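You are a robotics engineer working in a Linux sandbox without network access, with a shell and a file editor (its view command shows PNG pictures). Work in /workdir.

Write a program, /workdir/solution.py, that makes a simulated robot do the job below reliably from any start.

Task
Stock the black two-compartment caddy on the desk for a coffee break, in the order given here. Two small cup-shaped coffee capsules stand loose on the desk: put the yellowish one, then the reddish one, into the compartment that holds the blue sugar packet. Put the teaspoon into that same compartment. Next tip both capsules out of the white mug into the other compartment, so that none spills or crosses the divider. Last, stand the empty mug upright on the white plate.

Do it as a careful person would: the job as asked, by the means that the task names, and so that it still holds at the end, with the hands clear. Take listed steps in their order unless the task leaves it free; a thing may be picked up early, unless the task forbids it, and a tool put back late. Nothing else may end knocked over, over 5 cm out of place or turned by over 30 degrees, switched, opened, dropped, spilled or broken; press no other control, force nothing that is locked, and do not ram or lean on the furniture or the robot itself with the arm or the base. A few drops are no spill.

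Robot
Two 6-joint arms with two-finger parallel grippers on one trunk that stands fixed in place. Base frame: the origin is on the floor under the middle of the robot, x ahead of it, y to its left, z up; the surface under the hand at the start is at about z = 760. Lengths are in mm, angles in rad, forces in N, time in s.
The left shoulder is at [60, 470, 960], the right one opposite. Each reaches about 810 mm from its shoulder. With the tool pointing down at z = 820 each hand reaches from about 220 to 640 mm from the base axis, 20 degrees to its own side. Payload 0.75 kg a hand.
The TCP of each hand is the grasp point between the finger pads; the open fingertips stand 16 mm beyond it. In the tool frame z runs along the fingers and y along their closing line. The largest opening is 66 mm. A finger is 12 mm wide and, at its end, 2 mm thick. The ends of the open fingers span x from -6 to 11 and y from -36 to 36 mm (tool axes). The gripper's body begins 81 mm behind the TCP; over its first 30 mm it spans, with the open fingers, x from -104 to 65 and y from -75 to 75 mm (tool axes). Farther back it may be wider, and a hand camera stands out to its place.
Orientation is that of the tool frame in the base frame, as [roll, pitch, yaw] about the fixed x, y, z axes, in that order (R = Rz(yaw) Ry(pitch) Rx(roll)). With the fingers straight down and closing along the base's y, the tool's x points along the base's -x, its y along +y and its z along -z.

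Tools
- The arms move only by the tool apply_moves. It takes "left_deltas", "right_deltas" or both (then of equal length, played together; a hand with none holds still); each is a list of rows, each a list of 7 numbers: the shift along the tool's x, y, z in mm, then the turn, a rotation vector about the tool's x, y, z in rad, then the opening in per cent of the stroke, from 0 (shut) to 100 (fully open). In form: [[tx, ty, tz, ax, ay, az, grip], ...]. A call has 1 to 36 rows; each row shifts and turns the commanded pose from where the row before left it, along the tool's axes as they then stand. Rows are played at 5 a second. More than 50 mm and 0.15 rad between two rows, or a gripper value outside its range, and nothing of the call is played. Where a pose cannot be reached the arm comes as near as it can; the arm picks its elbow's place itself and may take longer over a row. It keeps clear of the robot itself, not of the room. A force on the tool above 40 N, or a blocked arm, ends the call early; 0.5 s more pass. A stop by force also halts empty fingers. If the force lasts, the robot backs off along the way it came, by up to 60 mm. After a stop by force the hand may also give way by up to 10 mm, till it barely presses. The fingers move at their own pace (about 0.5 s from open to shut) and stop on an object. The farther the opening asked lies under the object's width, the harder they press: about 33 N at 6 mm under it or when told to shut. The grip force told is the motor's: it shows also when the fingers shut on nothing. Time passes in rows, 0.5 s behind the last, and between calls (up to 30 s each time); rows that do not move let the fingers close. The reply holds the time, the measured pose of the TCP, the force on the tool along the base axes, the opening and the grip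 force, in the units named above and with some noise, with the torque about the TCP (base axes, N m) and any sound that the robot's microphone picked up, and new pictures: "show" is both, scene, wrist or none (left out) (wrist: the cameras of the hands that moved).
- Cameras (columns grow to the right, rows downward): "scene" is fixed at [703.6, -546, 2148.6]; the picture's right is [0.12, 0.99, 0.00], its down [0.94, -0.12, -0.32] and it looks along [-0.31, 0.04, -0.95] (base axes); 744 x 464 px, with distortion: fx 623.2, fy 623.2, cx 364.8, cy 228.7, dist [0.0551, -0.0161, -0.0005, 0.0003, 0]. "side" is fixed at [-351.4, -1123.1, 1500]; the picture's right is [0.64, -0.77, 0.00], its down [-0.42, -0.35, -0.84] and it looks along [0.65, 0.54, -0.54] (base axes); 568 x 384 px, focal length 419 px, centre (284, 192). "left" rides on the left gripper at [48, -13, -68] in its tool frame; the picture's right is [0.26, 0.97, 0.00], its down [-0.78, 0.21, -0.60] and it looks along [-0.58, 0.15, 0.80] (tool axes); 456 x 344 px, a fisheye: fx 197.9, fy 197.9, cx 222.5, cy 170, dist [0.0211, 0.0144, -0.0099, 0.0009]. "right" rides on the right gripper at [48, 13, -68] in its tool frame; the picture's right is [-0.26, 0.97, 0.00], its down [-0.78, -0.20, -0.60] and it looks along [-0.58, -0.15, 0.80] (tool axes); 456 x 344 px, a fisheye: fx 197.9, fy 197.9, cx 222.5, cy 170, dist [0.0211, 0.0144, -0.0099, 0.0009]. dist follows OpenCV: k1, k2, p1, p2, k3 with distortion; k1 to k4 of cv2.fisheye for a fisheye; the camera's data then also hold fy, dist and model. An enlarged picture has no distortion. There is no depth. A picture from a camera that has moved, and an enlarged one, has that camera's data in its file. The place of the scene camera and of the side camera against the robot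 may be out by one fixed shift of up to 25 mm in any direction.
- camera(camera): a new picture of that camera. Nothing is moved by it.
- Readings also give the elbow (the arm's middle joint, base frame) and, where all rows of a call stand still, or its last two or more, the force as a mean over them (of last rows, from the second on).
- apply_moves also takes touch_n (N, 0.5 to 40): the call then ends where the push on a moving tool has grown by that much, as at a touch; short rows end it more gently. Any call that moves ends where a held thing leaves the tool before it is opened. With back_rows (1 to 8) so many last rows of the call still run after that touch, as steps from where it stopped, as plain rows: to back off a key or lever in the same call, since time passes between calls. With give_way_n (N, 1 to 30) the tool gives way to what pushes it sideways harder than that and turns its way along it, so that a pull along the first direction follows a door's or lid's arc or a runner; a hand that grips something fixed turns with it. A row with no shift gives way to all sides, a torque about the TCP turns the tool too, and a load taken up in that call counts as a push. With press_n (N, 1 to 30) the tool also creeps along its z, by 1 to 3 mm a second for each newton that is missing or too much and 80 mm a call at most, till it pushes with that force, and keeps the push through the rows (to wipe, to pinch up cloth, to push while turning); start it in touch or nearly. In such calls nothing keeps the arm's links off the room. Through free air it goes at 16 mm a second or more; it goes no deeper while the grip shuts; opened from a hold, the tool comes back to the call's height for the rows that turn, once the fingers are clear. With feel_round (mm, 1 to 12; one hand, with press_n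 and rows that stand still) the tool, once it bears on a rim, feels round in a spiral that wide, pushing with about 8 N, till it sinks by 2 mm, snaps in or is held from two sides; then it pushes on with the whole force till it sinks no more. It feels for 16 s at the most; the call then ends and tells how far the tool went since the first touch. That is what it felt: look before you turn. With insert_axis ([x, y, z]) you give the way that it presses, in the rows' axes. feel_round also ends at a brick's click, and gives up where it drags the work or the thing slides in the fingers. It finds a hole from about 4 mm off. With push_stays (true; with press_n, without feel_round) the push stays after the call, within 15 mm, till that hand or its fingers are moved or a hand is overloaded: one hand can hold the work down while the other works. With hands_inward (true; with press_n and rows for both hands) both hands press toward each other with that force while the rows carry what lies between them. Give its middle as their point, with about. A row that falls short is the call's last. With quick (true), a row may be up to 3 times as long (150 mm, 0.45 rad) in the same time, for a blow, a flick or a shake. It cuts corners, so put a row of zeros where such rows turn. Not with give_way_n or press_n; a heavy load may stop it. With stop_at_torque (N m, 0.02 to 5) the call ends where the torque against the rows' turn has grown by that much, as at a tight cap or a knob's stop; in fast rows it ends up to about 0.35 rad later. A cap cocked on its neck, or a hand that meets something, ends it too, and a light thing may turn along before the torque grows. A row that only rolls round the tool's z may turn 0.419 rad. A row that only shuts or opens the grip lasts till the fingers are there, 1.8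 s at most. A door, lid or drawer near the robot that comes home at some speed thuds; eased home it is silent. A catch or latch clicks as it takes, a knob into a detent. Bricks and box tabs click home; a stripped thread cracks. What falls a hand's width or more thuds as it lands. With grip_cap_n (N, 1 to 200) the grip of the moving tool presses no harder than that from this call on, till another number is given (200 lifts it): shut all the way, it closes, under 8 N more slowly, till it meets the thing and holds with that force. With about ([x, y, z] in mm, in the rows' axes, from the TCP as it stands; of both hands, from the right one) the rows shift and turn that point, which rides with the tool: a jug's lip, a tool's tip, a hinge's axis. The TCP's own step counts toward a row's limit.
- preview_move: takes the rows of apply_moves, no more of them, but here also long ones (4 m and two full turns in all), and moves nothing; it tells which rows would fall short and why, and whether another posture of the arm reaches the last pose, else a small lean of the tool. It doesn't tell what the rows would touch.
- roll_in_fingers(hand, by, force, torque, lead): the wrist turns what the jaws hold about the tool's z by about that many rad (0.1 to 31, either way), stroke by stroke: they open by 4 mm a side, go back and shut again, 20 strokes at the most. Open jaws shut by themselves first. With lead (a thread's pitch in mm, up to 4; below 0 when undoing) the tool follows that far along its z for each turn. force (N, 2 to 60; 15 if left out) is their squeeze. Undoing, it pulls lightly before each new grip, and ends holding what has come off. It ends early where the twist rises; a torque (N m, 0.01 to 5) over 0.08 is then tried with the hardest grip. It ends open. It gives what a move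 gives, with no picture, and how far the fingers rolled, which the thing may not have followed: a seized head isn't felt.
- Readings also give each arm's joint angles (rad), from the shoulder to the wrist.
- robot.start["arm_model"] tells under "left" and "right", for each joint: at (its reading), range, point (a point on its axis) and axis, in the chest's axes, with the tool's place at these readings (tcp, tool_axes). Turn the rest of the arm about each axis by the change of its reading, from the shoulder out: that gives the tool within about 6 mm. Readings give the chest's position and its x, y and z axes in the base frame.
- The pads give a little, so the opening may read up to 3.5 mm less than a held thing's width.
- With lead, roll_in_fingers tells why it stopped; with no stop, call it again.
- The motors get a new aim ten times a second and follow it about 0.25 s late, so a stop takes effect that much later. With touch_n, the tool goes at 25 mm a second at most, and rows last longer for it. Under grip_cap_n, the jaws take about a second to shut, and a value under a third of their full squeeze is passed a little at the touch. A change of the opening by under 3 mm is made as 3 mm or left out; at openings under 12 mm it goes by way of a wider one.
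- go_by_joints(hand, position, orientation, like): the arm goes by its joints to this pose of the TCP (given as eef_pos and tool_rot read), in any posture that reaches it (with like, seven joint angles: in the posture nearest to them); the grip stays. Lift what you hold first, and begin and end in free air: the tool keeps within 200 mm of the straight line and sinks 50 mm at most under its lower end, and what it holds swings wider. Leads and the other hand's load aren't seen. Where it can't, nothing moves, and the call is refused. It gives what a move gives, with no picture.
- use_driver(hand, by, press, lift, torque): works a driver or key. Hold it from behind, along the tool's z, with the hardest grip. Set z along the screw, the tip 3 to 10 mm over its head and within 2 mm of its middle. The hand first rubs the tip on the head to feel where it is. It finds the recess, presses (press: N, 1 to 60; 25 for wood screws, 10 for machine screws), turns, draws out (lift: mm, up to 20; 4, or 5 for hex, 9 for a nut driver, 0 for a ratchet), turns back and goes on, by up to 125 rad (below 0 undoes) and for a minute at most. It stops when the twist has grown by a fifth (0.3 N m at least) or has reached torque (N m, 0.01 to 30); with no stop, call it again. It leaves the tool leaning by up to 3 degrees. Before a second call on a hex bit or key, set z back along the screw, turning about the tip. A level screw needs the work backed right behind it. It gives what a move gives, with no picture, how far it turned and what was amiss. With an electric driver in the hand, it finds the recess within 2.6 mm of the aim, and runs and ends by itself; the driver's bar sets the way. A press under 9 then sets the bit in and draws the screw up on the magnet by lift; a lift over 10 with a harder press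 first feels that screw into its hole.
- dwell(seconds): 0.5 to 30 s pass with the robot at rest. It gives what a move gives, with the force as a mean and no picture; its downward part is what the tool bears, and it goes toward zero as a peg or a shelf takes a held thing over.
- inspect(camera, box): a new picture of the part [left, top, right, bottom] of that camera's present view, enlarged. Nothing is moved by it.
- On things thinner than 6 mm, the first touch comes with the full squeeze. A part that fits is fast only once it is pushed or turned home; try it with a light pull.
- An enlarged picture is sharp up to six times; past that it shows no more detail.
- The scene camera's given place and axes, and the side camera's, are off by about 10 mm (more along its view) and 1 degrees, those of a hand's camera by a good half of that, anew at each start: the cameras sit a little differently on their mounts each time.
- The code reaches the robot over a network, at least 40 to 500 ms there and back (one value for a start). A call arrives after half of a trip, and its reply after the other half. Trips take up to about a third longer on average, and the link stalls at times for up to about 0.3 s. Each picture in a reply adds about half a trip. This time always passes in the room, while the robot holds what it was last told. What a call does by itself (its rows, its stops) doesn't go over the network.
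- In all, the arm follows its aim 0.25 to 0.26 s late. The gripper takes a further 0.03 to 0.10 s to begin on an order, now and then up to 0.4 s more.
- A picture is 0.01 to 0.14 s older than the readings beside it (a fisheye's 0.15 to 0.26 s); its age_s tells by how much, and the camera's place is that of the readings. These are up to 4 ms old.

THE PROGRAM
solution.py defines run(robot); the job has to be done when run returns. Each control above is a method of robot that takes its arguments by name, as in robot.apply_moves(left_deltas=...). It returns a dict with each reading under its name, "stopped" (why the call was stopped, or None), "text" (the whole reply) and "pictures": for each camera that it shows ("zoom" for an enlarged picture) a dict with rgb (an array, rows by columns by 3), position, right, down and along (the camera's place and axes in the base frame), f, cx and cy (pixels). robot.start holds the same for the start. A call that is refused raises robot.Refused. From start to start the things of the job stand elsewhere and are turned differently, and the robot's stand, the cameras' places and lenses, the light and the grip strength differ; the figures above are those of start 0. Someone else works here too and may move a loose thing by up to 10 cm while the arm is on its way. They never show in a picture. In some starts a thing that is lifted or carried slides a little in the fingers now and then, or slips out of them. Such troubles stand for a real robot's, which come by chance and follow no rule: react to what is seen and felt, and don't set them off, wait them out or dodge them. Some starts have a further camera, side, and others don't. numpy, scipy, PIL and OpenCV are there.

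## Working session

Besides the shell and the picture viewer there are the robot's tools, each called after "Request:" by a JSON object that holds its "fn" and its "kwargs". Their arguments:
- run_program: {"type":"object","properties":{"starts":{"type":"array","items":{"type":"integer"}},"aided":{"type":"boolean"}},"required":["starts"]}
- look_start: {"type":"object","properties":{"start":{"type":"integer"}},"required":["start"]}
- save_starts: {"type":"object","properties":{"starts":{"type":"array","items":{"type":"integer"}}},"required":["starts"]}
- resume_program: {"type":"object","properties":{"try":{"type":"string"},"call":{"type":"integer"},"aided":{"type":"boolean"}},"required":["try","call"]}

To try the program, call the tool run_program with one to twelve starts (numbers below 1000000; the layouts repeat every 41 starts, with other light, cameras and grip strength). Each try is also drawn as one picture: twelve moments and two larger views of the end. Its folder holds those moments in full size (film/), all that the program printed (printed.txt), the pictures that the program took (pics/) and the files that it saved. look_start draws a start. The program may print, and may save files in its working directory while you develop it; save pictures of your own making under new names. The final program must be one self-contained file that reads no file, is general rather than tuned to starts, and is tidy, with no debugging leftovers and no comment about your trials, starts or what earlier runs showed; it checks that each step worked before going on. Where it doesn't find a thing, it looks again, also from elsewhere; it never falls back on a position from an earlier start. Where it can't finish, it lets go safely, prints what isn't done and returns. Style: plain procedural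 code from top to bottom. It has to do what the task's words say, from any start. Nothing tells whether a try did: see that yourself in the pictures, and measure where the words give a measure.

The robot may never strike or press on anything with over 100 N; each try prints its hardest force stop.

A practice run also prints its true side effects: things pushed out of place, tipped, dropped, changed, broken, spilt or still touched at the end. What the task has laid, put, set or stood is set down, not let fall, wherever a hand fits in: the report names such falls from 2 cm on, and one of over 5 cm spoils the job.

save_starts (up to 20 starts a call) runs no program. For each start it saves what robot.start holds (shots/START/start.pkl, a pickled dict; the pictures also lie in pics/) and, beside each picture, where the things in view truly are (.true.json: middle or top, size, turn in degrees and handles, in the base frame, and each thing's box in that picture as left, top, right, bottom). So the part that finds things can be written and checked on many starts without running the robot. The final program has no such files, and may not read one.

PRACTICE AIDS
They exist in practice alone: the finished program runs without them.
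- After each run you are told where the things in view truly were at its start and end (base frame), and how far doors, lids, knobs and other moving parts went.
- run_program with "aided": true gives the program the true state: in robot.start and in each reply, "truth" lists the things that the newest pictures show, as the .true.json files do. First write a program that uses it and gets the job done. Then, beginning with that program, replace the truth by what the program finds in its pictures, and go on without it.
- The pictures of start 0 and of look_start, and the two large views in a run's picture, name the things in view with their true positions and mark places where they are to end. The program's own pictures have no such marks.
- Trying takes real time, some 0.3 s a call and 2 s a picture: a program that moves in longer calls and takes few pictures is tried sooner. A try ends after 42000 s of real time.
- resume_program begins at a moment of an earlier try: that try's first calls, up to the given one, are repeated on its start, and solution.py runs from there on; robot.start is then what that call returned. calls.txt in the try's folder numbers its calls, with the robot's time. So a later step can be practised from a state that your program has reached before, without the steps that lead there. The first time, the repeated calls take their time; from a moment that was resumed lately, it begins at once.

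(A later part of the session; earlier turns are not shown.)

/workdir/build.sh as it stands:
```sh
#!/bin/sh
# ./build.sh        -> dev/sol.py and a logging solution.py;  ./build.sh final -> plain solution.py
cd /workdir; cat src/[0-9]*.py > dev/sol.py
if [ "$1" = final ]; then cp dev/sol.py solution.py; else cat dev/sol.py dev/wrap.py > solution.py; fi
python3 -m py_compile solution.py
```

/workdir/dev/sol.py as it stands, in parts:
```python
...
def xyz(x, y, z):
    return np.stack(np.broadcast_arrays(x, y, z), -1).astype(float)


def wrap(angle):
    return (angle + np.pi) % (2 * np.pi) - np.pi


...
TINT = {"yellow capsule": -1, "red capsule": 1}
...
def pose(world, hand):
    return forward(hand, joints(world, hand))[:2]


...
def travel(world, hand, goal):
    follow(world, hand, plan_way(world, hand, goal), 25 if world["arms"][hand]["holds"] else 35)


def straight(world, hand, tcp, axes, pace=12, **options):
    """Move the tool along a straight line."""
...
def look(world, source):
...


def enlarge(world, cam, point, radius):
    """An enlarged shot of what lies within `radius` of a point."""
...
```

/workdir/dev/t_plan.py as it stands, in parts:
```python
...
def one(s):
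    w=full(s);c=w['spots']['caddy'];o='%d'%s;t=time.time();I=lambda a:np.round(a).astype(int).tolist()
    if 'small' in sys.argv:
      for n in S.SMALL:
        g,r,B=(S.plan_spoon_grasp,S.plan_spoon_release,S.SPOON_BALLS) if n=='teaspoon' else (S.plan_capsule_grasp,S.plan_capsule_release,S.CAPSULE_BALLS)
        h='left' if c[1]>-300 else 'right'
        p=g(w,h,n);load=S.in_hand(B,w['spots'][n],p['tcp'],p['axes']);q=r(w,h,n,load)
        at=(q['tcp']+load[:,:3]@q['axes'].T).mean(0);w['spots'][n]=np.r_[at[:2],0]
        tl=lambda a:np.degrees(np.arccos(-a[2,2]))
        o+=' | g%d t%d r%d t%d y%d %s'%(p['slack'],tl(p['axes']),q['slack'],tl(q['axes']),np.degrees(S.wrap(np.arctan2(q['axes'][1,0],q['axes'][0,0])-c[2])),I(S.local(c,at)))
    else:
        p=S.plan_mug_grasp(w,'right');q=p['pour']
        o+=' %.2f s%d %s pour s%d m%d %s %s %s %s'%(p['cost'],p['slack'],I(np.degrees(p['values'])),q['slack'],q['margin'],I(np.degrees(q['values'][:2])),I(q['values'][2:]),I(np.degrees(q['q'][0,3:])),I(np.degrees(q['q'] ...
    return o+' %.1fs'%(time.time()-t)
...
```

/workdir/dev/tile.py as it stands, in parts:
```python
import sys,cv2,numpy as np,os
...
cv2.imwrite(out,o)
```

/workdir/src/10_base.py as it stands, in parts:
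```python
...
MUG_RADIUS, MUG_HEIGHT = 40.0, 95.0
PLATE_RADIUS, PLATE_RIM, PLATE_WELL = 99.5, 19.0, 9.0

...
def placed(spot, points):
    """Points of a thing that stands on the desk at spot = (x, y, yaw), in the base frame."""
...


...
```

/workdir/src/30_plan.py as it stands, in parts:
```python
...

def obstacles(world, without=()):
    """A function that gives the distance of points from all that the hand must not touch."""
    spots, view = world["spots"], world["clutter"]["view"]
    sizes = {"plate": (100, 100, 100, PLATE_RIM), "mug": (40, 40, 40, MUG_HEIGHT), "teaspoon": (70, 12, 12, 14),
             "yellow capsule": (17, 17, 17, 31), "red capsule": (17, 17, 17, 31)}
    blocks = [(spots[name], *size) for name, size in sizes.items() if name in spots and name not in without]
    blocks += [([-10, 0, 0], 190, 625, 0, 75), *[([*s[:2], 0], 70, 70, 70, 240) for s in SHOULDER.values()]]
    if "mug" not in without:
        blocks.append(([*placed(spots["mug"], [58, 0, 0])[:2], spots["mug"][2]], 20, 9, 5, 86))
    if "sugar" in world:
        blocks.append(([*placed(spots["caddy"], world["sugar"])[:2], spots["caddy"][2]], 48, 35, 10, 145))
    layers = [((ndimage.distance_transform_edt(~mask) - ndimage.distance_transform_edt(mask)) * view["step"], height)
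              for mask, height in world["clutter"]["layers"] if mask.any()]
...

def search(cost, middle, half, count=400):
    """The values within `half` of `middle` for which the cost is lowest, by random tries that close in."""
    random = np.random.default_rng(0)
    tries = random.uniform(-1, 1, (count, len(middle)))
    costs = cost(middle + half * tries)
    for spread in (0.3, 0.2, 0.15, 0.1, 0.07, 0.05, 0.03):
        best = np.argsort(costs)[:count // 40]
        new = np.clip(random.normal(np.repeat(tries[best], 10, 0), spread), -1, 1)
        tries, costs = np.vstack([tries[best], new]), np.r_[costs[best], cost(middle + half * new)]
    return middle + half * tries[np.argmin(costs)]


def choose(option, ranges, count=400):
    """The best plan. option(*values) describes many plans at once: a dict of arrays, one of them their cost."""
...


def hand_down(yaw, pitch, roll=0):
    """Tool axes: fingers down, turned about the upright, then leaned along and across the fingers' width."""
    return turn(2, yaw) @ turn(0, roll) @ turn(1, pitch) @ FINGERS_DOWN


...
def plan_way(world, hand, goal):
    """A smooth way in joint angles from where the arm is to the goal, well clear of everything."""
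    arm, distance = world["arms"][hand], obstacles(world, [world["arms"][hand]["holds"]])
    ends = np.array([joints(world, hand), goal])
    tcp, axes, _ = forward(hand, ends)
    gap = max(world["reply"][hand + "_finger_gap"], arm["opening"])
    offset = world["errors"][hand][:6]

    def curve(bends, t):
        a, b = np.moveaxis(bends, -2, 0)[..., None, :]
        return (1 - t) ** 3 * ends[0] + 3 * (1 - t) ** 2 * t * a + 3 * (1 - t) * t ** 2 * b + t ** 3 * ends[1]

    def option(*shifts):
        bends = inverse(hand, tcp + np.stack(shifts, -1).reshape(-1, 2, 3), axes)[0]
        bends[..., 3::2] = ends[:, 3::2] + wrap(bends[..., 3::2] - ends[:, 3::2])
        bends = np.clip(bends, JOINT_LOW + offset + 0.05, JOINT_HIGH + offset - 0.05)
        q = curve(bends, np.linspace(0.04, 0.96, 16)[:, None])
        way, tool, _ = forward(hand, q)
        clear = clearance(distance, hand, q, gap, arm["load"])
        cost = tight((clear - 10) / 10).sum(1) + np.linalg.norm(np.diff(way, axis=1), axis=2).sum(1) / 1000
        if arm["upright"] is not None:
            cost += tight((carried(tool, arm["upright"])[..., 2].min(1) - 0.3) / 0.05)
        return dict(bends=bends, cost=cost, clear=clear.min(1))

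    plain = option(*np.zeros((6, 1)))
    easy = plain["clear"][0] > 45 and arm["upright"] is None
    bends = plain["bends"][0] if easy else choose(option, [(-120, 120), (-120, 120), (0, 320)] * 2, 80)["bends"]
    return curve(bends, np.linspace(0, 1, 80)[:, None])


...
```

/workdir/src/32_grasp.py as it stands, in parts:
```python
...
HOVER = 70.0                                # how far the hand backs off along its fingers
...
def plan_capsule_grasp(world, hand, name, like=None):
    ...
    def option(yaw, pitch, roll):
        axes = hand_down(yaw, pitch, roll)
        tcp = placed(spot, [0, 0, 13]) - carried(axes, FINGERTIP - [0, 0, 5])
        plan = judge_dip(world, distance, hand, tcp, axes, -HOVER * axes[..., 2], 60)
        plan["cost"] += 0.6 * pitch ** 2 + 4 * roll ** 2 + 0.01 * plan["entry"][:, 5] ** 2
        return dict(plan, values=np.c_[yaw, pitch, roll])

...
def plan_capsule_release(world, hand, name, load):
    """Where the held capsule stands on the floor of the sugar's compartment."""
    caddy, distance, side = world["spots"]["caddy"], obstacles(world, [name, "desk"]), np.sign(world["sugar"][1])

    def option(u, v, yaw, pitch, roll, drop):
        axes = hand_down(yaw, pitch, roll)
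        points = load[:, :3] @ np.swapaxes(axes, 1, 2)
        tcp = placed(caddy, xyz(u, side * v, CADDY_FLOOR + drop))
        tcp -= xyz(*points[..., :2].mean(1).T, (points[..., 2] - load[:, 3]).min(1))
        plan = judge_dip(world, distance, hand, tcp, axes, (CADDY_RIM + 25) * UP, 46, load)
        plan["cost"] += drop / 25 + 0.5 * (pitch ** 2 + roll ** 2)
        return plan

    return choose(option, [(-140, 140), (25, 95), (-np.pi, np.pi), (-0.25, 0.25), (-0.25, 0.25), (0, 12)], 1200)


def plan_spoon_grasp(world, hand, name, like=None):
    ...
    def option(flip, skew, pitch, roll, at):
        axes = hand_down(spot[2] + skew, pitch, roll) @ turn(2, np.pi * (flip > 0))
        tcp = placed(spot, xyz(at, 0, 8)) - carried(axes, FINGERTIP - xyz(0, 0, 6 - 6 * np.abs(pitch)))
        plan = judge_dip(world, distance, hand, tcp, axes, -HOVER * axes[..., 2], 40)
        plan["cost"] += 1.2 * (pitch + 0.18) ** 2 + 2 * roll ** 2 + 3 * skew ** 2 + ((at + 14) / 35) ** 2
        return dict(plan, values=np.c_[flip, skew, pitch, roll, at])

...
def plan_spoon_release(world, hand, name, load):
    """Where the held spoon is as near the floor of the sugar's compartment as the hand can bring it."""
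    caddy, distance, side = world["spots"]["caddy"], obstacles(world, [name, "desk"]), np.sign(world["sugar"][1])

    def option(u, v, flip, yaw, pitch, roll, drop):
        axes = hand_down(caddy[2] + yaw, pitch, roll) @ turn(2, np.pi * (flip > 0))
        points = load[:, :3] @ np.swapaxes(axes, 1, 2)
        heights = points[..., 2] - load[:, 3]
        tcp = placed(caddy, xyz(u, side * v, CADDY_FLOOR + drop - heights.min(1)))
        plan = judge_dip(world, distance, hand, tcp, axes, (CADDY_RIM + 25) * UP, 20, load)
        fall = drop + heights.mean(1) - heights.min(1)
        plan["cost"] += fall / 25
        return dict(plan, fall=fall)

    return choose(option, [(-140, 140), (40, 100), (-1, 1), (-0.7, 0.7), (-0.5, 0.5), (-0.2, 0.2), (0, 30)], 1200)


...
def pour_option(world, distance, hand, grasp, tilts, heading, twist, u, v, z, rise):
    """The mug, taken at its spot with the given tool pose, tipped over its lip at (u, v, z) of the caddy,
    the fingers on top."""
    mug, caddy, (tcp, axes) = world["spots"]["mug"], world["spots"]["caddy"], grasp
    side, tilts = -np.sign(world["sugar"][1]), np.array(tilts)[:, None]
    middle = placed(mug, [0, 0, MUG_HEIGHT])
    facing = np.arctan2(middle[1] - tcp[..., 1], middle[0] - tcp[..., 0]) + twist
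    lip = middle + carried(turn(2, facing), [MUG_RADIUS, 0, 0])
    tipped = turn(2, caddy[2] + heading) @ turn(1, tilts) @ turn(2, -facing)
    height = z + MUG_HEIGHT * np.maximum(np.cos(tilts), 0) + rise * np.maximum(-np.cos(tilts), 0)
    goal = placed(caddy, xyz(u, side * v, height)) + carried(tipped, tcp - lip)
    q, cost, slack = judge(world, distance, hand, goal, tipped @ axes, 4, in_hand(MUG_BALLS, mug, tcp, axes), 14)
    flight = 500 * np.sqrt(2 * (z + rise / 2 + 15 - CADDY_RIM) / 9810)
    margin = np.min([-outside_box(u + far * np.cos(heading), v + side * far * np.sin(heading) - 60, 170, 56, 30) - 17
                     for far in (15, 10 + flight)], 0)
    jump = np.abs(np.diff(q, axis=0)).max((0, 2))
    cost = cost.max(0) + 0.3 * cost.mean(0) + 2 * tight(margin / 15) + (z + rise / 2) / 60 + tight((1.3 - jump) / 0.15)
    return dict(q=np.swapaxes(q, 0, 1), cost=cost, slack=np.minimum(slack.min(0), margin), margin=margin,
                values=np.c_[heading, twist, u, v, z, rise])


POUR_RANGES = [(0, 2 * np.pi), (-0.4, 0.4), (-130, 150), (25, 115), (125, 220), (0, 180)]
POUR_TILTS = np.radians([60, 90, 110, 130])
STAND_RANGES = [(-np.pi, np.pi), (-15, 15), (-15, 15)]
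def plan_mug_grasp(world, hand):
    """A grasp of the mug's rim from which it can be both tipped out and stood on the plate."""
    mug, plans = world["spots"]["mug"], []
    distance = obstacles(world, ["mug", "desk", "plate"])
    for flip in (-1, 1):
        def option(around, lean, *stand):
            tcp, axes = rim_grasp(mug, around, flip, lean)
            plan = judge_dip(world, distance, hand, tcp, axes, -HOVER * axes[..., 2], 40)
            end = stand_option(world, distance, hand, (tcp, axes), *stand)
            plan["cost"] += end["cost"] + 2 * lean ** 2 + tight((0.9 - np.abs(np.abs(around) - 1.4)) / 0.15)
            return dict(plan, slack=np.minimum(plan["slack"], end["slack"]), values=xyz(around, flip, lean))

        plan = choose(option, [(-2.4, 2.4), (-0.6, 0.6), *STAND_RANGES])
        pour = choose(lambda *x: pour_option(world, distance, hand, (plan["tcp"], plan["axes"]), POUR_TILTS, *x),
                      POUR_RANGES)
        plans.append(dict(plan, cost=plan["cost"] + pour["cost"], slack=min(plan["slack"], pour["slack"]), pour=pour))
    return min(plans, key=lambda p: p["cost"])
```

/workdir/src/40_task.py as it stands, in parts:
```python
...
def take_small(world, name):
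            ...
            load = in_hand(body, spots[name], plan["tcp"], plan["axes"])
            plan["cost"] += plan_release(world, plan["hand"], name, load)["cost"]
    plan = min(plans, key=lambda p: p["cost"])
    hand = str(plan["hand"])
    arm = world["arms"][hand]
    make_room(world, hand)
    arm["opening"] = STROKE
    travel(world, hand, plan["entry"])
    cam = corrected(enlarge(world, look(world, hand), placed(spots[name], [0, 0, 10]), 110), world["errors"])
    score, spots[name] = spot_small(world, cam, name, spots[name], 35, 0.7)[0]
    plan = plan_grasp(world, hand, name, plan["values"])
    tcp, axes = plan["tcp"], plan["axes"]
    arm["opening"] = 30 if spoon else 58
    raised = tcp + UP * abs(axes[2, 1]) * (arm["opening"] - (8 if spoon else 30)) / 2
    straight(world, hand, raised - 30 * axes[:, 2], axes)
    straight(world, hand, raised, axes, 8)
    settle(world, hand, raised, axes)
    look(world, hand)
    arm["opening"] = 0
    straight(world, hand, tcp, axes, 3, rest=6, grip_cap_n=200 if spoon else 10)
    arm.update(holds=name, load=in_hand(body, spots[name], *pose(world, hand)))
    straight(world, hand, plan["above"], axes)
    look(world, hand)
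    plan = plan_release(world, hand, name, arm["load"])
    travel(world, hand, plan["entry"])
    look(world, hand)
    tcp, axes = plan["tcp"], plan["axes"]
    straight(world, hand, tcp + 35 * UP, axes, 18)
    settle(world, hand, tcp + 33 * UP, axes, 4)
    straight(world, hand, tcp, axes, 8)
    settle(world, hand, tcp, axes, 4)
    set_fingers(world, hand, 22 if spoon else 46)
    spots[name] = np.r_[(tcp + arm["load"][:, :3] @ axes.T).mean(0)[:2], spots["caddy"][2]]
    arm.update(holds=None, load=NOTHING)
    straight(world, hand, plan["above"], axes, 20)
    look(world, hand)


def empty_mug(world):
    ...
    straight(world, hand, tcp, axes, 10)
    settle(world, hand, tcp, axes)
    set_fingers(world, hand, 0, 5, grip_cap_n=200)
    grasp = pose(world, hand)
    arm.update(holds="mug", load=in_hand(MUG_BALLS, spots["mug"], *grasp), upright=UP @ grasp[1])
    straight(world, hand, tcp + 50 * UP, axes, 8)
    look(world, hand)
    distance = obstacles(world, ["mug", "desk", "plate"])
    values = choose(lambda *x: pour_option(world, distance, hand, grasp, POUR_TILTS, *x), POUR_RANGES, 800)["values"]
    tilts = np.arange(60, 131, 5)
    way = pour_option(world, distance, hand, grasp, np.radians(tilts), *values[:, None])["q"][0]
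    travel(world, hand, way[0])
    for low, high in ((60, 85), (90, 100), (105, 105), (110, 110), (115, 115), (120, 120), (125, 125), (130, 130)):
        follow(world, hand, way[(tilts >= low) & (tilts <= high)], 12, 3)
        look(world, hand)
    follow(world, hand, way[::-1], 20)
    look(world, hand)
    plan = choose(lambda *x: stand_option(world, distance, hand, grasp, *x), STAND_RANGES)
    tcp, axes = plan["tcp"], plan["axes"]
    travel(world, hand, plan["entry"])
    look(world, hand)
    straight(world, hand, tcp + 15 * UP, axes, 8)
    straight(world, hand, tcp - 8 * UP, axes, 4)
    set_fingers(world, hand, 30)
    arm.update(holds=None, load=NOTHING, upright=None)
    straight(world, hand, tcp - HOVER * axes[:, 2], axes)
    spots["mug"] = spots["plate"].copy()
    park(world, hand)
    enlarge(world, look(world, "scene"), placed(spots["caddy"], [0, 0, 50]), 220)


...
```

```bash
cd /workdir
cut -c1-150 runs/011_start2/log.txt | sed 's/straight:[0-9]*<//;s/travel:[0-9]*</T /;s/look:[0-9]*</L /' | sed -n '13,200p'; python3 dev/tile.py pics/t.png 5 0.68 $(ls runs/011_start2/pics/*.png | tail -n +12)
```

```text
13 calibrate:1035<get_bearings:1051
14 T calibrate:1034 r t31 rows7 at[36, -125, 414] gap65.9/0N F[-12, 0, -9]
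15 calibrate:1035<get_bearings:1051
    calibrate [(array([ 0.38,  0.28, -0.16, -0.86, -1.04, -0.06]), array([ -5.02,   0.53, -10.68]), array([-0.65, -0.28, -0.01]))]
    spot_small ('yellow capsule', 'scene', [(0.87, [-146, 245]), (0.65, [90, -671])])
    spot_small ('red capsule', 'scene', [(0.9, [-2, 348]), (0.54, [235, 689])])
    spot_small ('teaspoon', 'scene', [(0.84, [-58, 330]), (0.56, [324, 351])])
    plan_capsule_grasp cost 0.03 slack 38 [-144, 247, 24] [ 0.76  0.01 -0.  ]
16 T take_small:1076 r t43 rows18 at[-137, 251, 98] gap65.9/0N F[1, 0, 6]
17 L take_small:1077
18 enlarge:1001<take_small:1077
    spot_small ('yellow capsule', 'right', [(1.0, [-140, 249]), (0.0, [-235, 145])])
    plan_capsule_grasp cost 0.03 slack 38 [-138, 251, 24] [ 0.76  0.01 -0.  ]
19 take_small:1083 r t46 rows5 at[-140, 250, 55] gap57.9/0N F[2, 1, 8]
20 take_small:1084 r t48 rows5 at[-138, 250, 22] gap57.9/0N F[-3, -1, 6]
21 L take_small:1086
22 take_small:1088 r t51 rows7 at[-139, 250, 22] gap30.4/0N F[8, 6, -3]
23 take_small:1090 r t54 rows7 at[-138, 253, 94] gap29.1/10N F[1, 0, -10]
24 L take_small:1091
    plan_capsule_release cost 0.52 slack 11 [-73, 61, 29] 
25 T take_small:1093 r t59 rows13 at[-71, 62, 172] gap29.1/10N F[0, 0, 6]
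26 L take_small:1094
27 take_small:1096 r t62 rows7 at[-74, 64, 65] gap29.1/10N F[2, 0, 7]
28 take_small:1098 r t64 rows6 at[-73, 62, 30] gap29.1/10N F[2, 1, 6]
29 set_fingers:982<take_small:1100 r t66 rows4 at[-73, 62, 30] gap46.2/0N F[5, -1, 0]
30 take_small:1103 r t69 rows9 at[-73, 58, 170] gap46.2/0N F[2, 0, -11]
31 L take_small:1104
    plan_capsule_grasp cost 0.09 slack 35 [-5, 348, 24] [3.1  0.01 0.01]
32 T take_small:1076 r t75 rows18 at[-7, 350, 93] gap65.9/0N F[-12, -9, 2]
33 L take_small:1077
34 enlarge:1001<take_small:1077
    spot_small ('red capsule', 'right', [(0.95, [4, 352]), (0.02, [-38, 377])])
    plan_capsule_grasp cost 0.09 slack 38 [1, 352, 24] [3.1  0.01 0.01]
35 take_small:1083 r t78 rows5 at[2, 352, 55] gap57.9/0N F[-11, -7, 4]
36 take_small:1084 r t80 rows5 at[3, 351, 25] gap57.9/0N F[2, 2, 6]
37 L take_small:1086
38 take_small:1088 r t83 rows7 at[0, 354, 23] gap28.0/8N F[-7, -6, 3]
39 take_small:1090 r t85 rows7 at[0, 351, 87] gap27.5/10N F[0, 0, -9]
40 L take_small:1091
    plan_capsule_release cost 0.61 slack 10 [-23, 83, 32] 
41 T take_small:1093 r t92 rows18 at[-24, 82, 179] gap27.5/10N F[1, 0, 5]
42 L take_small:1094
43 take_small:1096 r t95 rows8 at[-22, 83, 66] gap27.5/10N F[1, -1, 6]
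44 take_small:1098 r t97 rows6 at[-24, 83, 32] gap27.5/10N F[3, -1, 7]
45 set_fingers:982<take_small:1100 r t99 rows4 at[-24, 84, 32] gap45.6/0N F[1, 1, 1]
46 take_small:1103 r t102 rows9 at[-24, 81, 171] gap45.6/0N F[3, 0, -10]
47 L take_small:1104
    plan_spoon_grasp cost 0.04 slack 32 [-58, 311, 18] [  0.39   0.01  -0.19  -0.   -13.93]
48 T take_small:1076 r t109 rows27 at[-54, 295, 92] gap65.6/0N F[-6, -5, 5]
49 L take_small:1077
50 enlarge:1001<take_small:1077
    spot_small ('teaspoon', 'right', [(0.84, [-54, 329]), (0.05, [-91, 293])])
    plan_spoon_grasp cost 0.04 slack 32 [-54, 310, 18] [  0.39   0.01  -0.19  -0.   -13.93]
51 take_small:1083 r t116 rows5 at[-53, 306, 47] gap33.9/0N F[-8, -6, 4]
52 take_small:1084 r t118 rows5 at[-54, 309, 17] gap29.9/0N F[-7, -5, 6]
53 L take_small:1086
54 take_small:1088 r t121 rows7 at[-53, 310, 17] gap6.1/21N F[3, 1, -1]
55 take_small:1090 r t123 rows7 at[-55, 296, 84] gap6.1/21N F[1, 1, -9]
56 L take_small:1091
    plan_spoon_release cost 2.06 slack 7 [-60, 70, 57] 31.992216662148344
57 T take_small:1093 r t129 rows17 at[-61, 72, 202] gap6.1/20N F[13, 4, 1]
58 L take_small:1094
59 take_small:1096 r t132 rows8 at[-60, 69, 90] gap6.1/21N F[-1, 2, 6]
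60 take_small:1098 r t134 rows6 at[-59, 71, 59] gap6.1/21N F[2, -1, 7]
61 set_fingers:982<take_small:1100 r t137 rows4 at[-58, 71, 59] gap22.1/0N F[4, 0, 2]
62 take_small:1103 r t140 rows8 at[-62, 70, 196] gap22.1/0N F[3, 1, -10]
63 L take_small:1104
    plan_mug_grasp cost 4.82 slack 15 [-148, -258, 83] [ 1.36  1.   -0.02]
64 T empty_mug:1113 r t149 rows29 at[-150, -257, 150] gap65.9/0N F[-7, 12, 1]
65 empty_mug:1114
66 empty_mug:1117 r t151 rows4 at[-148, -259, 124] gap40.0/0N F[0, -2, 7]
67 empty_mug:1118 r t153 rows6 at[-148, -259, 83] gap40.0/0N F[1, -2, 6]
68 set_fingers:982<empty_mug:1120 r t156 rows6 at[-148, -258, 82] gap5.0/21N F[2, -2, 9]
69 empty_mug:1123 r t158 rows8 at[-152, -256, 127] gap4.8/21N F[1, -2, -14]
70 L empty_mug:1124
71 T empty_mug:1129 r t166 rows25 at[102, -73, 241] gap4.8/21N F[14, -10, -5]
72 empty_mug:1131 r t169 rows13 at[69, -72, 212] gap4.8/20N F[3, 0, 6]
73 L empty_mug:1132
74 empty_mug:1131 r t172 rows8 at[47, -75, 240] gap4.8/22N F[7, -3, -5] [heard: thud]
75 L empty_mug:1132
76 empty_mug:1131 r t175 rows5 at[41, -77, 248] gap4.8/21N F[4, -1, 6]
77 L empty_mug:1132
78 empty_mug:1131 r t177 rows5 at[33, -76, 264] gap4.8/20N F[4, -1, 3]
79 L empty_mug:1132
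80 empty_mug:1131 r t180 rows5 at[27, -73, 278] gap4.8/20N F[2, -3, 6] [heard: thud]
81 L empty_mug:1132
82 empty_mug:1131 r t182 rows5 at[19, -75, 291] gap4.8/21N F[-7, 4, 6]
83 L empty_mug:1132
84 empty_mug:1131 r t185 rows5 at[13, -74, 299] gap4.8/21N F[-7, 4, 8]
85 L empty_mug:1132
86 empty_mug:1131 r t187 rows5 at[7, -76, 308] gap4.8/21N F[-8, 3, 7]
87 L empty_mug:1132
88 empty_mug:1133 r t192 rows17 at[98, -75, 229] gap4.8/21N F[3, -3, -12]
89 L empty_mug:1134
90 T empty_mug:1137 r t199 rows25 at[-9, -359, 135] gap4.8/22N F[17, -22, -4]
91 L empty_mug:1138
92 empty_mug:1139 r t202 rows5 at[-6, -359, 116] gap4.8/21N F[3, -2, 3]
93 empty_mug:1140 r t205 rows10 at[-8, -359, 88] gap5.0/21N F[3, -5, 8]
94 set_fingers:982<empty_mug:1141 r t208 rows4 at[-8, -360, 88] gap29.9/0N F[-5, 7, -3]
95 empty_mug:1143 r t210 rows8 at[-11, -355, 153] gap29.9/0N F[0, -1, -10]
96 T park:1013 r t215 rows19 at[-356, -213, 389] gap29.9/0N F[1, -12, 7]
97 L empty_mug:1146
98 enlarge:1001<empty_mug:1146
```

View /workdir/pics/t.png

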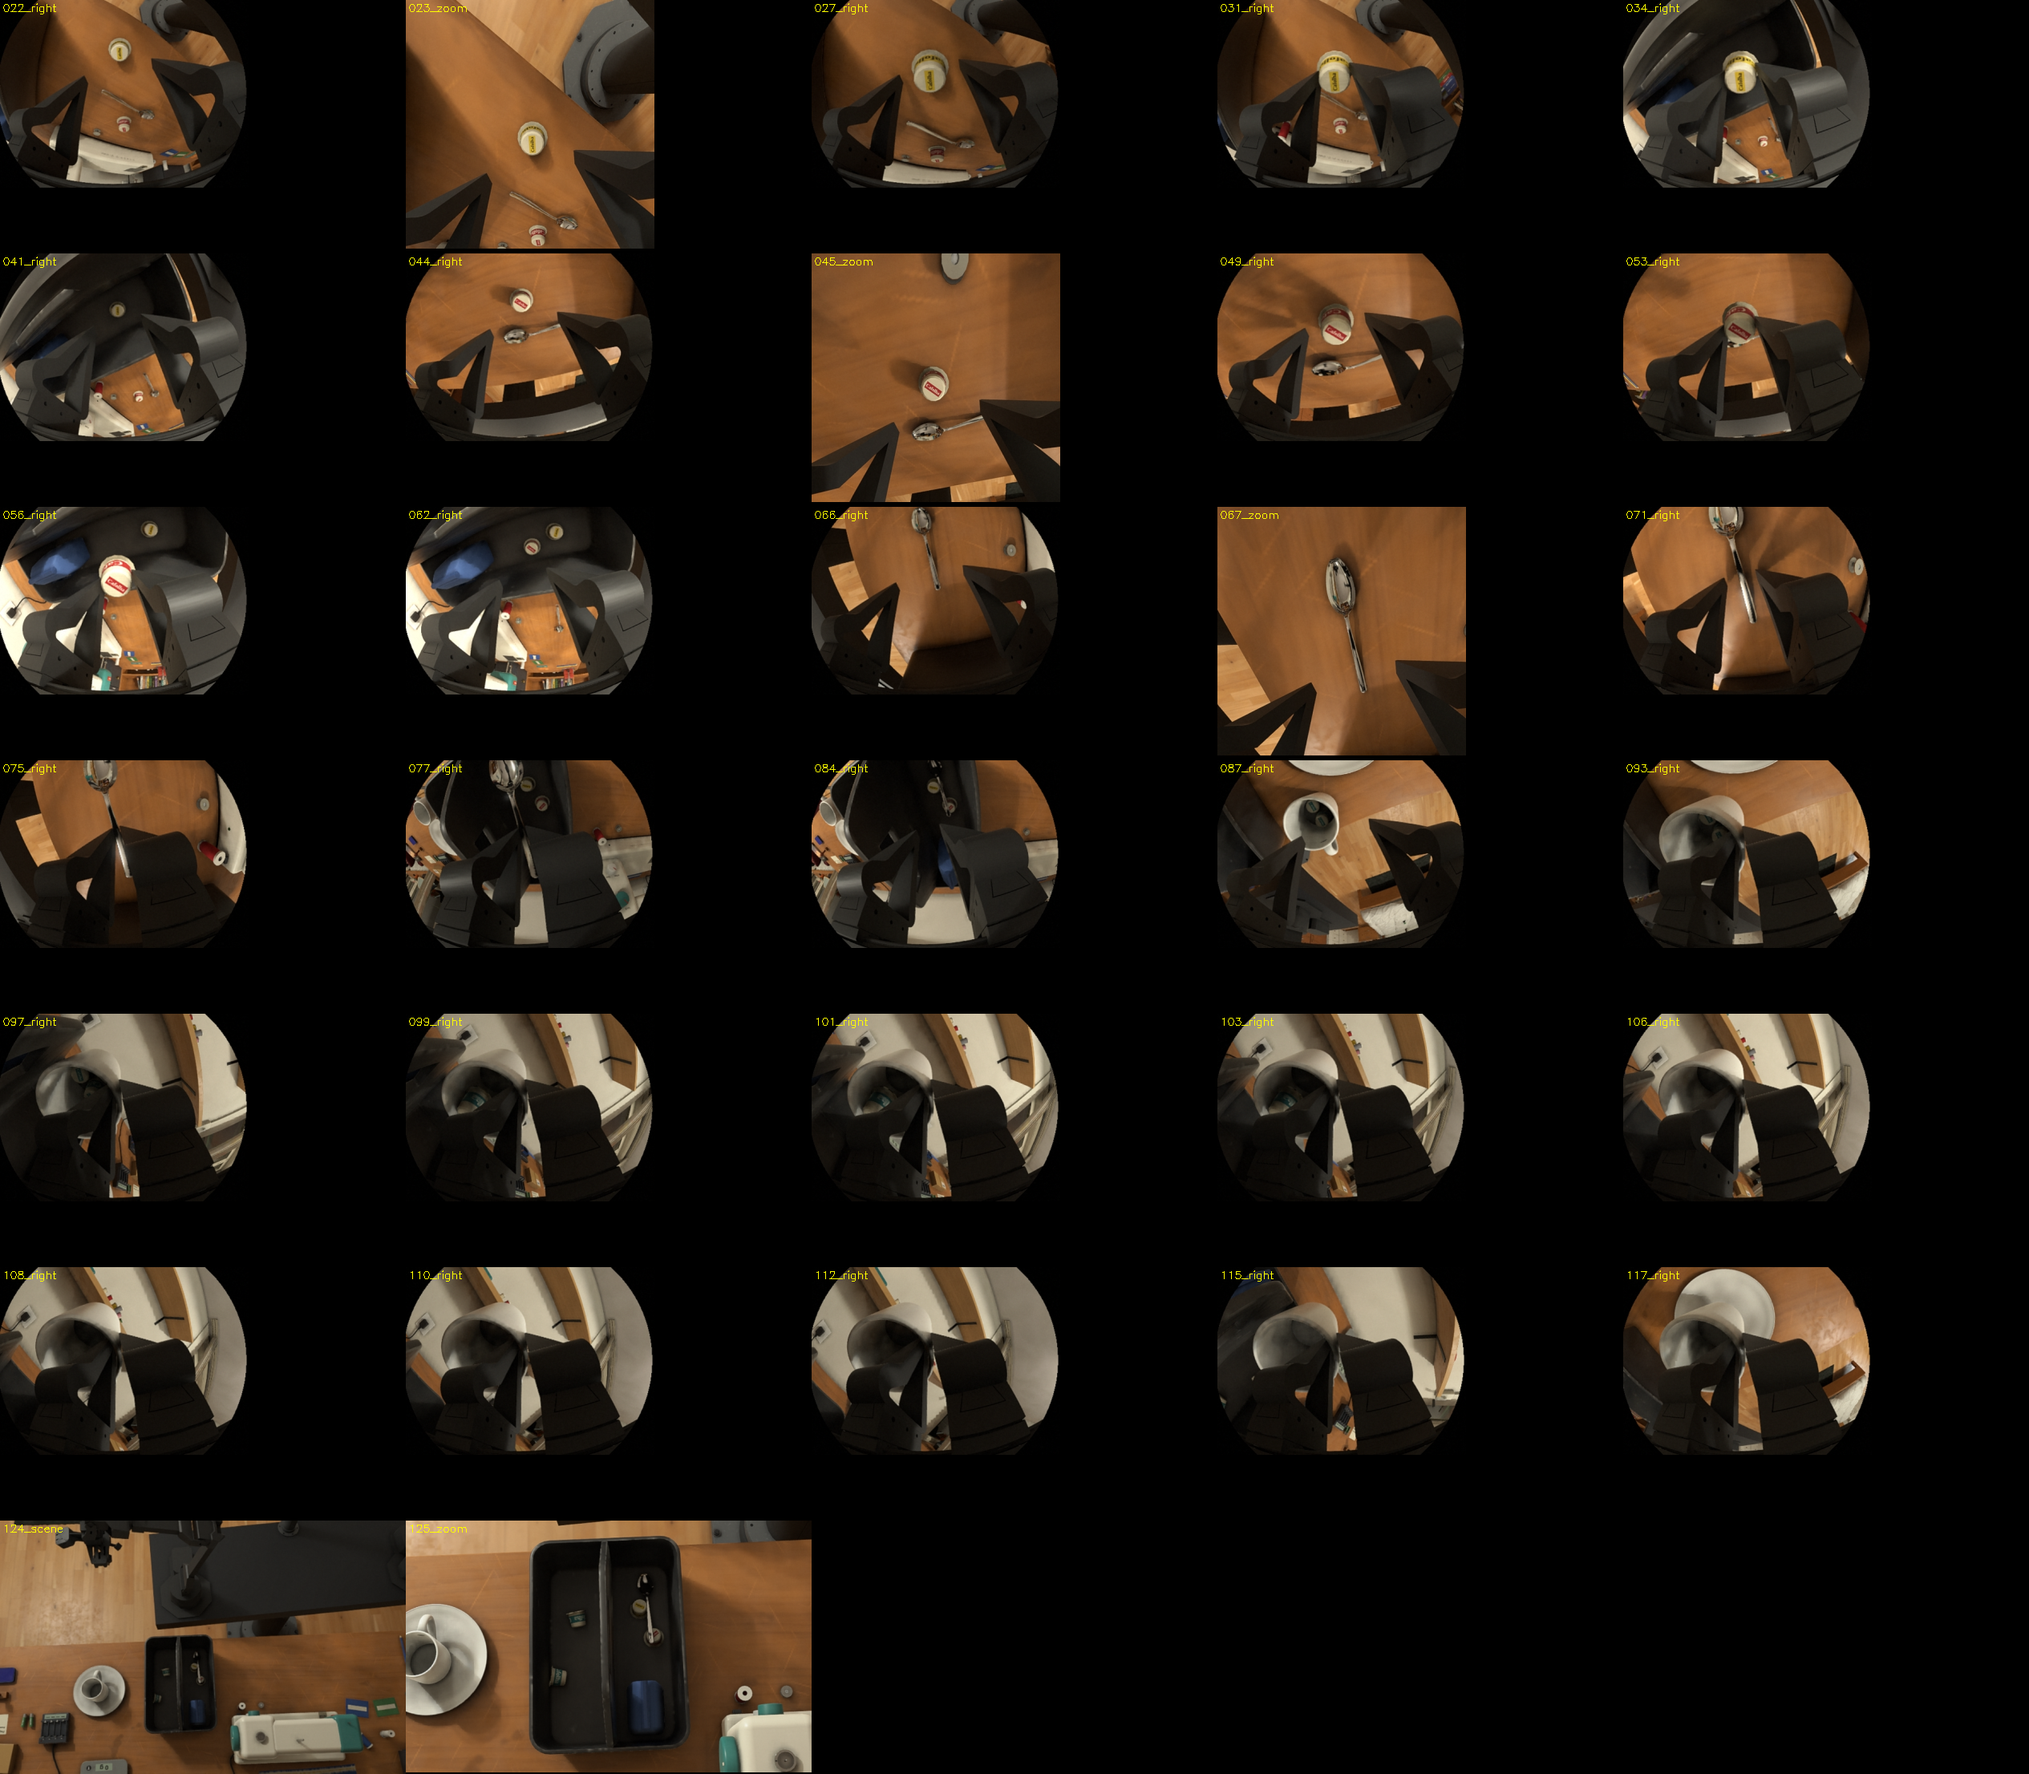

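```bash
cd /workdir && python3 - <<'E'
s=open('src/10_base.py').read()
s=s.replace("99.5, 19.0, 9.0","99.5, 19.0, 7.0");open('src/10_base.py','w').write(s)
s=open('src/30_plan.py').read()
s=s.replace('''def obstacles(world, without=()):''','''def obstacles(world, without=(), capsule=(17, 31)):''')
s=s.replace('''"teaspoon": (70, 12, 12, 14),
             "yellow capsule": (17, 17, 17, 31), "red capsule": (17, 17, 17, 31)}''','''"teaspoon": (70, 12, 12, 14),
             **{name: (capsule[0], capsule[0], *capsule) for name in TINT}}''')
open('src/30_plan.py','w').write(s)
s=open('src/32_grasp.py').read()
s=s.replace('''plan["cost"] += drop / 25 + 0.5 * (pitch ** 2 + roll ** 2)''','''plan["cost"] += drop / 25 + 0.5 * (pitch ** 2 + roll ** 2) + np.maximum(v - 42, 0) / 60''')
s=s.replace('''(-np.pi, np.pi), (-0.25, 0.25), (-0.25, 0.25), (0, 12)], 1200)''','''(-0.6, 0.6), (-0.3, 0.3), (-0.35, 0.35), (0, 12)], 1000)''')
s=s.replace('''        axes = hand_down(yaw, pitch, roll)
        points = load''','''        axes = hand_down(caddy[2] + side * np.pi / 2 + yaw, pitch, roll)
        points = load''')
s=s.replace('''can bring it."""
    caddy, distance, side = world["spots"]["caddy"], obstacles(world, [name, "desk"]), np.sign(world["sugar"][1])''','''can bring it."""
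    caddy, side = world["spots"]["caddy"], np.sign(world["sugar"][1])
    distance = obstacles(world, [name, "desk"], capsule=(11, 55))''')
s=s.replace('plan["cost"] += fall / 25','plan["cost"] += fall / 12')
s=s.replace("[60, 90, 110, 130]","[50, 85, 110, 130]")
open('src/32_grasp.py','w').write(s)
s=open('src/40_task.py').read()
s=s.replace("np.arange(60, 131, 5)","np.arange(50, 131, 5)").replace("((60, 85), (90, 100), (105, 105), (110, 110), (115, 115), (120, 120), (125, 125), (130, 130))","((50, 90), (95, 100), (105, 110), (115, 120), (125, 130))")
s=s.replace('''12, 3)
        look(world, hand)''','''12, 3)
        tcp, axes = pose(world, hand)
        enlarge(world, look(world, hand), tcp + axes @ arm["load"][:72, :3].mean(0), 55)''')
s=s.replace('''    look(world, hand)
    arm["opening"] = 0''','''    arm["opening"] = 0''').replace('''    straight(world, hand, plan["above"], axes)
    look(world, hand)''','''    straight(world, hand, plan["above"], axes)''').replace('''    straight(world, hand, plan["above"], axes, 20)
    look(world, hand)''','''    straight(world, hand, plan["above"], axes, 20)
    enlarge(world, look(world, hand), placed(spots[name], [0, 0, 10]), 110)
    look(world, "scene")''').replace('''    straight(world, hand, tcp - HOVER * axes[:, 2], axes)
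''','''    straight(world, hand, tcp - HOVER * axes[:, 2], axes)
    look(world, hand)
''').replace('''    travel(world, hand, way[0])
''','''    travel(world, hand, way[0])
    look(world, "scene")
''')
open('src/40_task.py','w').write(s)
E
./build.sh; cd dev; sed -i "s/,I(S.local(c,at)))/,I(S.local(c,at)))+(' f%d'%q['fall'] if 'fall' in q else '')/" t_plan.py;  OMP_NUM_THREADS=1 python3 t_plan.py small
```

```text
0 | g37 t0 r10 t15 y-103 [-76, 44, 11] | g33 t15 r9 t18 y-94 [-13, 39, 18] | g30 t6 r4 t6 y-179 [-69, 75, 33] f26 2.3s
1 | g37 t3 r10 t18 y-104 [-30, 42, 17] | g20 t13 r9 t22 y-89 [-98, 42, 13] | g29 t18 r5 t7 y0 [-59, 75, 44] f37 2.6s
3 | g23 t9 r10 t16 y-76 [-73, 42, 13] | g31 t12 r10 t18 y-83 [-8, 43, 17] | g31 t9 r4 t10 y1 [-85, 77, 31] f24 2.3s
4 | g19 t16 r11 t15 y-103 [-83, 41, 17] | g18 t38 r9 t14 y-103 [-26, 52, 17] | g31 t17 r4 t5 y-1 [-78, 77, 25] f18 2.1s
6 | g33 t18 r10 t12 y-104 [-44, 46, 15] | g26 t22 r7 t19 y-80 [-112, 52, 13] | g31 t4 r4 t17 y-38 [-13, 70, 37] f30 2.3s
9 | g37 t7 r9 t21 y-92 [-52, 41, 14] | g36 t4 r8 t22 y-84 [-113, 41, 14] | g31 t6 r1 t8 y0 [-56, 74, 14] f7 2.3s
12 | g37 t0 r10 t16 y-102 [-47, 44, 11] | g30 t15 r9 t18 y-92 [-111, 44, 23] | g26 t20 r4 t6 y-1 [-67, 77, 26] f19 2.5s
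14 | g36 t6 r9 t18 y-103 [-47, 51, 10] | g29 t19 r7 t19 y-82 [-120, 54, 13] | g19 t36 r4 t3 y-179 [-57, 77, 33] f26 2.4s
17 | g31 t11 r10 t16 y-106 [-65, 40, 15] | g36 t12 r8 t18 y-97 [-7, 48, 16] | g26 t33 r4 t8 y0 [-28, 80, 24] f17 2.5s
20 | g12 t22 r10 t15 y-103 [-48, 41, 16] | g33 t19 r9 t17 y-101 [-110, 45, 16] | g31 t10 r1 t16 y-3 [-59, 68, 22] f15 2.4s
27 | g35 t14 r9 t16 y-75 [-84, 45, 10] | g35 t14 r8 t18 y-91 [-17, 45, 9] | g32 t10 r4 t5 y178 [-44, 76, 28] f22 2.4s
31 | g37 t0 r9 t18 y-91 [-62, 42, 12] | g37 t2 r10 t18 y-102 [-126, 55, 18] | g30 t13 r5 t24 y179 [-54, 72, 37] f30 2.2s
33 | g31 t19 r10 t17 y-101 [-31, 36, 18] | g37 t0 r11 t17 y-102 [-104, 48, 17] | g32 t9 r3 t4 y179 [-65, 79, 28] f21 2.2s
35 | g37 t1 r10 t19 y-104 [-55, 40, 12] | g15 t19 r9 t23 y-87 [-122, 43, 17] | g26 t16 r4 t5 y0 [-83, 75, 35] f28 2.2s
40 | g35 t6 r9 t20 y-89 [-50, 45, 15] | g36 t11 r7 t23 y-75 [-120, 36, 18] | g31 t7 r5 t23 y-37 [-106, 63, 40] f33 2.3s
```

```bash
cd /workdir && python3 - <<'E'
s=open('src/30_plan.py').read()
a=s.index('def search(');b=s.index('def hand_down')
s=s[:a]+'''def choose(option, ranges, count=40, rounds=20):
    """The cheapest plan with values in the given ranges, found by differential evolution.
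    option(*values) describes many plans at once: a dict of arrays, one of them their cost."""
    random = np.random.default_rng(0)
    low, high = np.transpose(ranges)
    tries = random.uniform(low, high, (5 * count, len(low)))
    costs = option(*tries.T)["cost"]
    tries, costs = tries[np.argsort(costs)[:count]], np.sort(costs)[:count]
    for _ in range(rounds):
        leaders = tries[np.argsort(costs)[random.integers(0, count // 4, count)]]
        step = leaders - tries + random.permutation(tries) - random.permutation(tries)
        new = np.clip(tries + random.uniform(0.3, 0.9, (count, 1)) * step, low, high)
        new_costs = option(*new.T)["cost"]
        better = new_costs < costs
        tries[better], costs[better] = new[better], new_costs[better]
    best = tries[np.argmin(costs)]
    return dict({key: value[0] for key, value in option(*best[:, None]).items()}, values=best)


'''+s[b:]
s=s.replace('(0, 320)] * 2, 80)','(0, 320)] * 2, 16, 10)')
open('src/30_plan.py','w').write(s)
s=open('src/32_grasp.py').read()
s=s.replace(", 1000)",", 50, 40)").replace(", 1200)",", 80, 60)")
s=s.replace('''        return dict(plan, values=np.c_[yaw, pitch, roll])''','''        return plan''').replace("        return dict(plan, values=np.c_[flip, skew, pitch, roll, at])","        return plan")
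s=s.replace(''',
                values=np.c_[heading, twist, u, v, z, rise])''',')').replace(', values=xyz(around, flip, lean))',')')
s=s.replace('''                      POUR_RANGES)
''','''                      POUR_RANGES, 40, 30)
        plan["values"] = np.array([plan["values"][0], flip, plan["values"][1]])
''')
open('src/32_grasp.py','w').write(s)
s=open('src/40_task.py').read()
s=s.replace("POUR_RANGES, 800)","POUR_RANGES, 50, 50)")
open('src/40_task.py','w').write(s)
E
./build.sh; cd dev; export OMP_NUM_THREADS=1; python3 t_plan.py small; python3 t_plan.py
```

```text
0 | g37 t0 r11 t15 y-104 [-63, 42, 11] | g34 t16 r10 t18 y-103 [-3, 42, 14] | g30 t7 r4 t3 y179 [-57, 78, 29] f23 2.2s
1 | g37 t3 r11 t15 y-103 [-71, 41, 12] | g16 t10 r10 t17 y-103 [-11, 42, 14] | g29 t18 r4 t2 y0 [-85, 79, 39] f32 2.2s
3 | g22 t10 r11 t15 y-75 [-31, 41, 13] | g33 t13 r10 t16 y-76 [-89, 41, 14] | g32 t9 r4 t3 y0 [-95, 79, 28] f22 2.2s
4 | g19 t36 r10 t17 y-102 [-75, 45, 12] | g20 t39 r10 t8 y-87 [-32, 86, 17] | g31 t17 r5 t15 y-178 [-102, 72, 32] f26 2.2s
6 | g34 t19 r11 t14 y-103 [-35, 41, 15] | g26 t21 r10 t15 y-102 [-95, 49, 9] | g31 t5 r4 t4 y0 [-100, 79, 31] f24 2.2s
9 | g36 t7 r10 t17 y-78 [-82, 38, 13] | g35 t3 r6 t18 y-103 [-24, 56, 12] | g31 t6 r4 t9 y1 [-102, 78, 31] f24 2.2s
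12 | g37 t0 r11 t15 y-104 [-54, 42, 11] | g29 t14 r9 t21 y-90 [-116, 42, 15] | g26 t20 r4 t6 y0 [-78, 77, 26] f19 2.2s
14 | g37 t6 r10 t16 y-102 [-72, 42, 9] | g29 t18 r10 t2 y-92 [-49, 79, 12] | g18 t36 r6 t28 y-33 [-110, 66, 42] f35 2.2s
17 | g32 t11 r10 t16 y-102 [-69, 42, 8] | g36 t12 r9 t20 y-103 [-4, 42, 14] | g26 t33 r5 t8 y0 [-21, 75, 26] f19 2.2s
20 | g10 t21 r11 t14 y-104 [-39, 42, 15] | g33 t19 r10 t17 y-100 [-106, 42, 16] | g31 t10 r1 t10 y-178 [-56, 80, 22] f15 2.3s
27 | g36 t14 r10 t16 y-77 [-58, 42, 8] | g35 t14 r9 t21 y-74 [-123, 43, 15] | g32 t10 r4 t3 y0 [-99, 79, 28] f21 2.3s
31 | g37 t0 r10 t15 y-103 [-71, 42, 11] | g37 t3 r8 t21 y-104 [-2, 48, 13] | g29 t13 r5 t13 y-178 [-76, 72, 32] f25 2.2s
33 | g32 t20 r11 t14 y-104 [-67, 41, 15] | g37 t0 r9 t22 y-104 [3, 42, 13] | g32 t9 r4 t6 y0 [-101, 77, 29] f22 2.2s
35 | g37 t1 r11 t15 y-104 [-68, 42, 11] | g16 t41 r9 t19 y-98 [-128, 65, 17] | g26 t16 r5 t17 y-38 [-37, 70, 38] f31 2.2s
40 | g35 t6 r9 t17 y-83 [-76, 42, 9] | g36 t10 r5 t25 y-92 [-11, 44, 19] | g31 t7 r3 t13 y1 [-102, 75, 34] f27 2.2s
0 4.74 s17 [71, 57, -1] pour s17 m21 [207, 7] [144, 36, 173, 104] [48, 57, 24] [-42, 35, 107, 133, 108, -49] 1.3s
1 4.46 s11 [80, -57, 0] pour s11 m27 [158, -3] [-55, 77, 128, 122] [-57, 44, -7] [-8, 30, 131, -127, 120, 68] 1.4s
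3 3.76 s17 [80, -57, 0] pour s17 m31 [176, -4] [-47, 62, 125, 116] [-53, 57, -7] [71, 42, 103, -127, 114, 51] 1.3s
4 4.45 s11 [80, -57, 0] pour s11 m21 [151, -4] [-69, 84, 128, 92] [-56, 43, -10] [-16, 36, 125, -130, 119, 68] 1.4s
6 4.89 s10 [80, 57, 0] pour s10 m10 [232, 1] [149, 27, 170, 48] [50, 67, 9] [-31, 44, 98, 124, 114, -48] 1.4s
9 4.25 s15 [80, -57, 0] pour s15 m37 [177, -4] [-34, 63, 127, 153] [-58, 47, -5] [67, 27, 130, -125, 119, 63] 1.4s
12 5.13 s11 [80, -57, 0] pour s11 m15 [138, -12] [-74, 93, 143, 130] [-55, 44, -20] [-30, 25, 134, -130, 118, 58] 1.3s
14 4.67 s13 [80, -57, 0] pour s13 m22 [150, -3] [-64, 84, 132, 115] [-56, 43, -9] [-20, 31, 130, -129, 119, 69] 1.3s
17 4.82 s12 [76, -57, -2] pour s12 m17 [141, -5] [-75, 91, 130, 125] [-56, 42, -9] [-14, 30, 131, -130, 119, 65] 1.3s
20 4.68 s12 [83, 57, -3] pour s12 m14 [228, 23] [146, 26, 176, 38] [47, 75, 44] [-20, 54, 76, 131, 106, -21] 1.3s
27 3.75 s16 [80, -57, -1] pour s16 m29 [172, -4] [-53, 65, 126, 98] [-52, 54, -10] [67, 43, 103, -129, 113, 53] 1.3s
31 4.54 s14 [86, 57, -20] pour s14 m24 [186, 2] [-58, 67, 126, 93] [59, 54, 18] [-76, 38, 116, 125, 115, -78] 1.3s
33 4.51 s9 [81, 57, -1] pour s9 m11 [240, 23] [149, 29, 169, 0] [50, 78, 28] [-31, 56, 79, 122, 116, -18] 1.3s
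35 4.52 s11 [80, -57, 0] pour s11 m24 [153, -7] [-63, 81, 129, 101] [-56, 43, -12] [-16, 33, 129, -129, 120, 66] 1.3s
40 4.23 s15 [80, -57, 0] pour s15 m35 [175, -3] [-37, 64, 125, 151] [-58, 47, -3] [65, 28, 130, -125, 119, 64] 1.3s
```

```bash
cd /workdir && sed -i 's/1.2 \* (pitch + 0.18) \*\* 2/1.2 * (pitch + 0.3) ** 2/; s/2 \* tight(margin \/ 15)/4 * tight(margin \/ 15)/' src/32_grasp.py && ./build.sh
```

```text
(no output)
```

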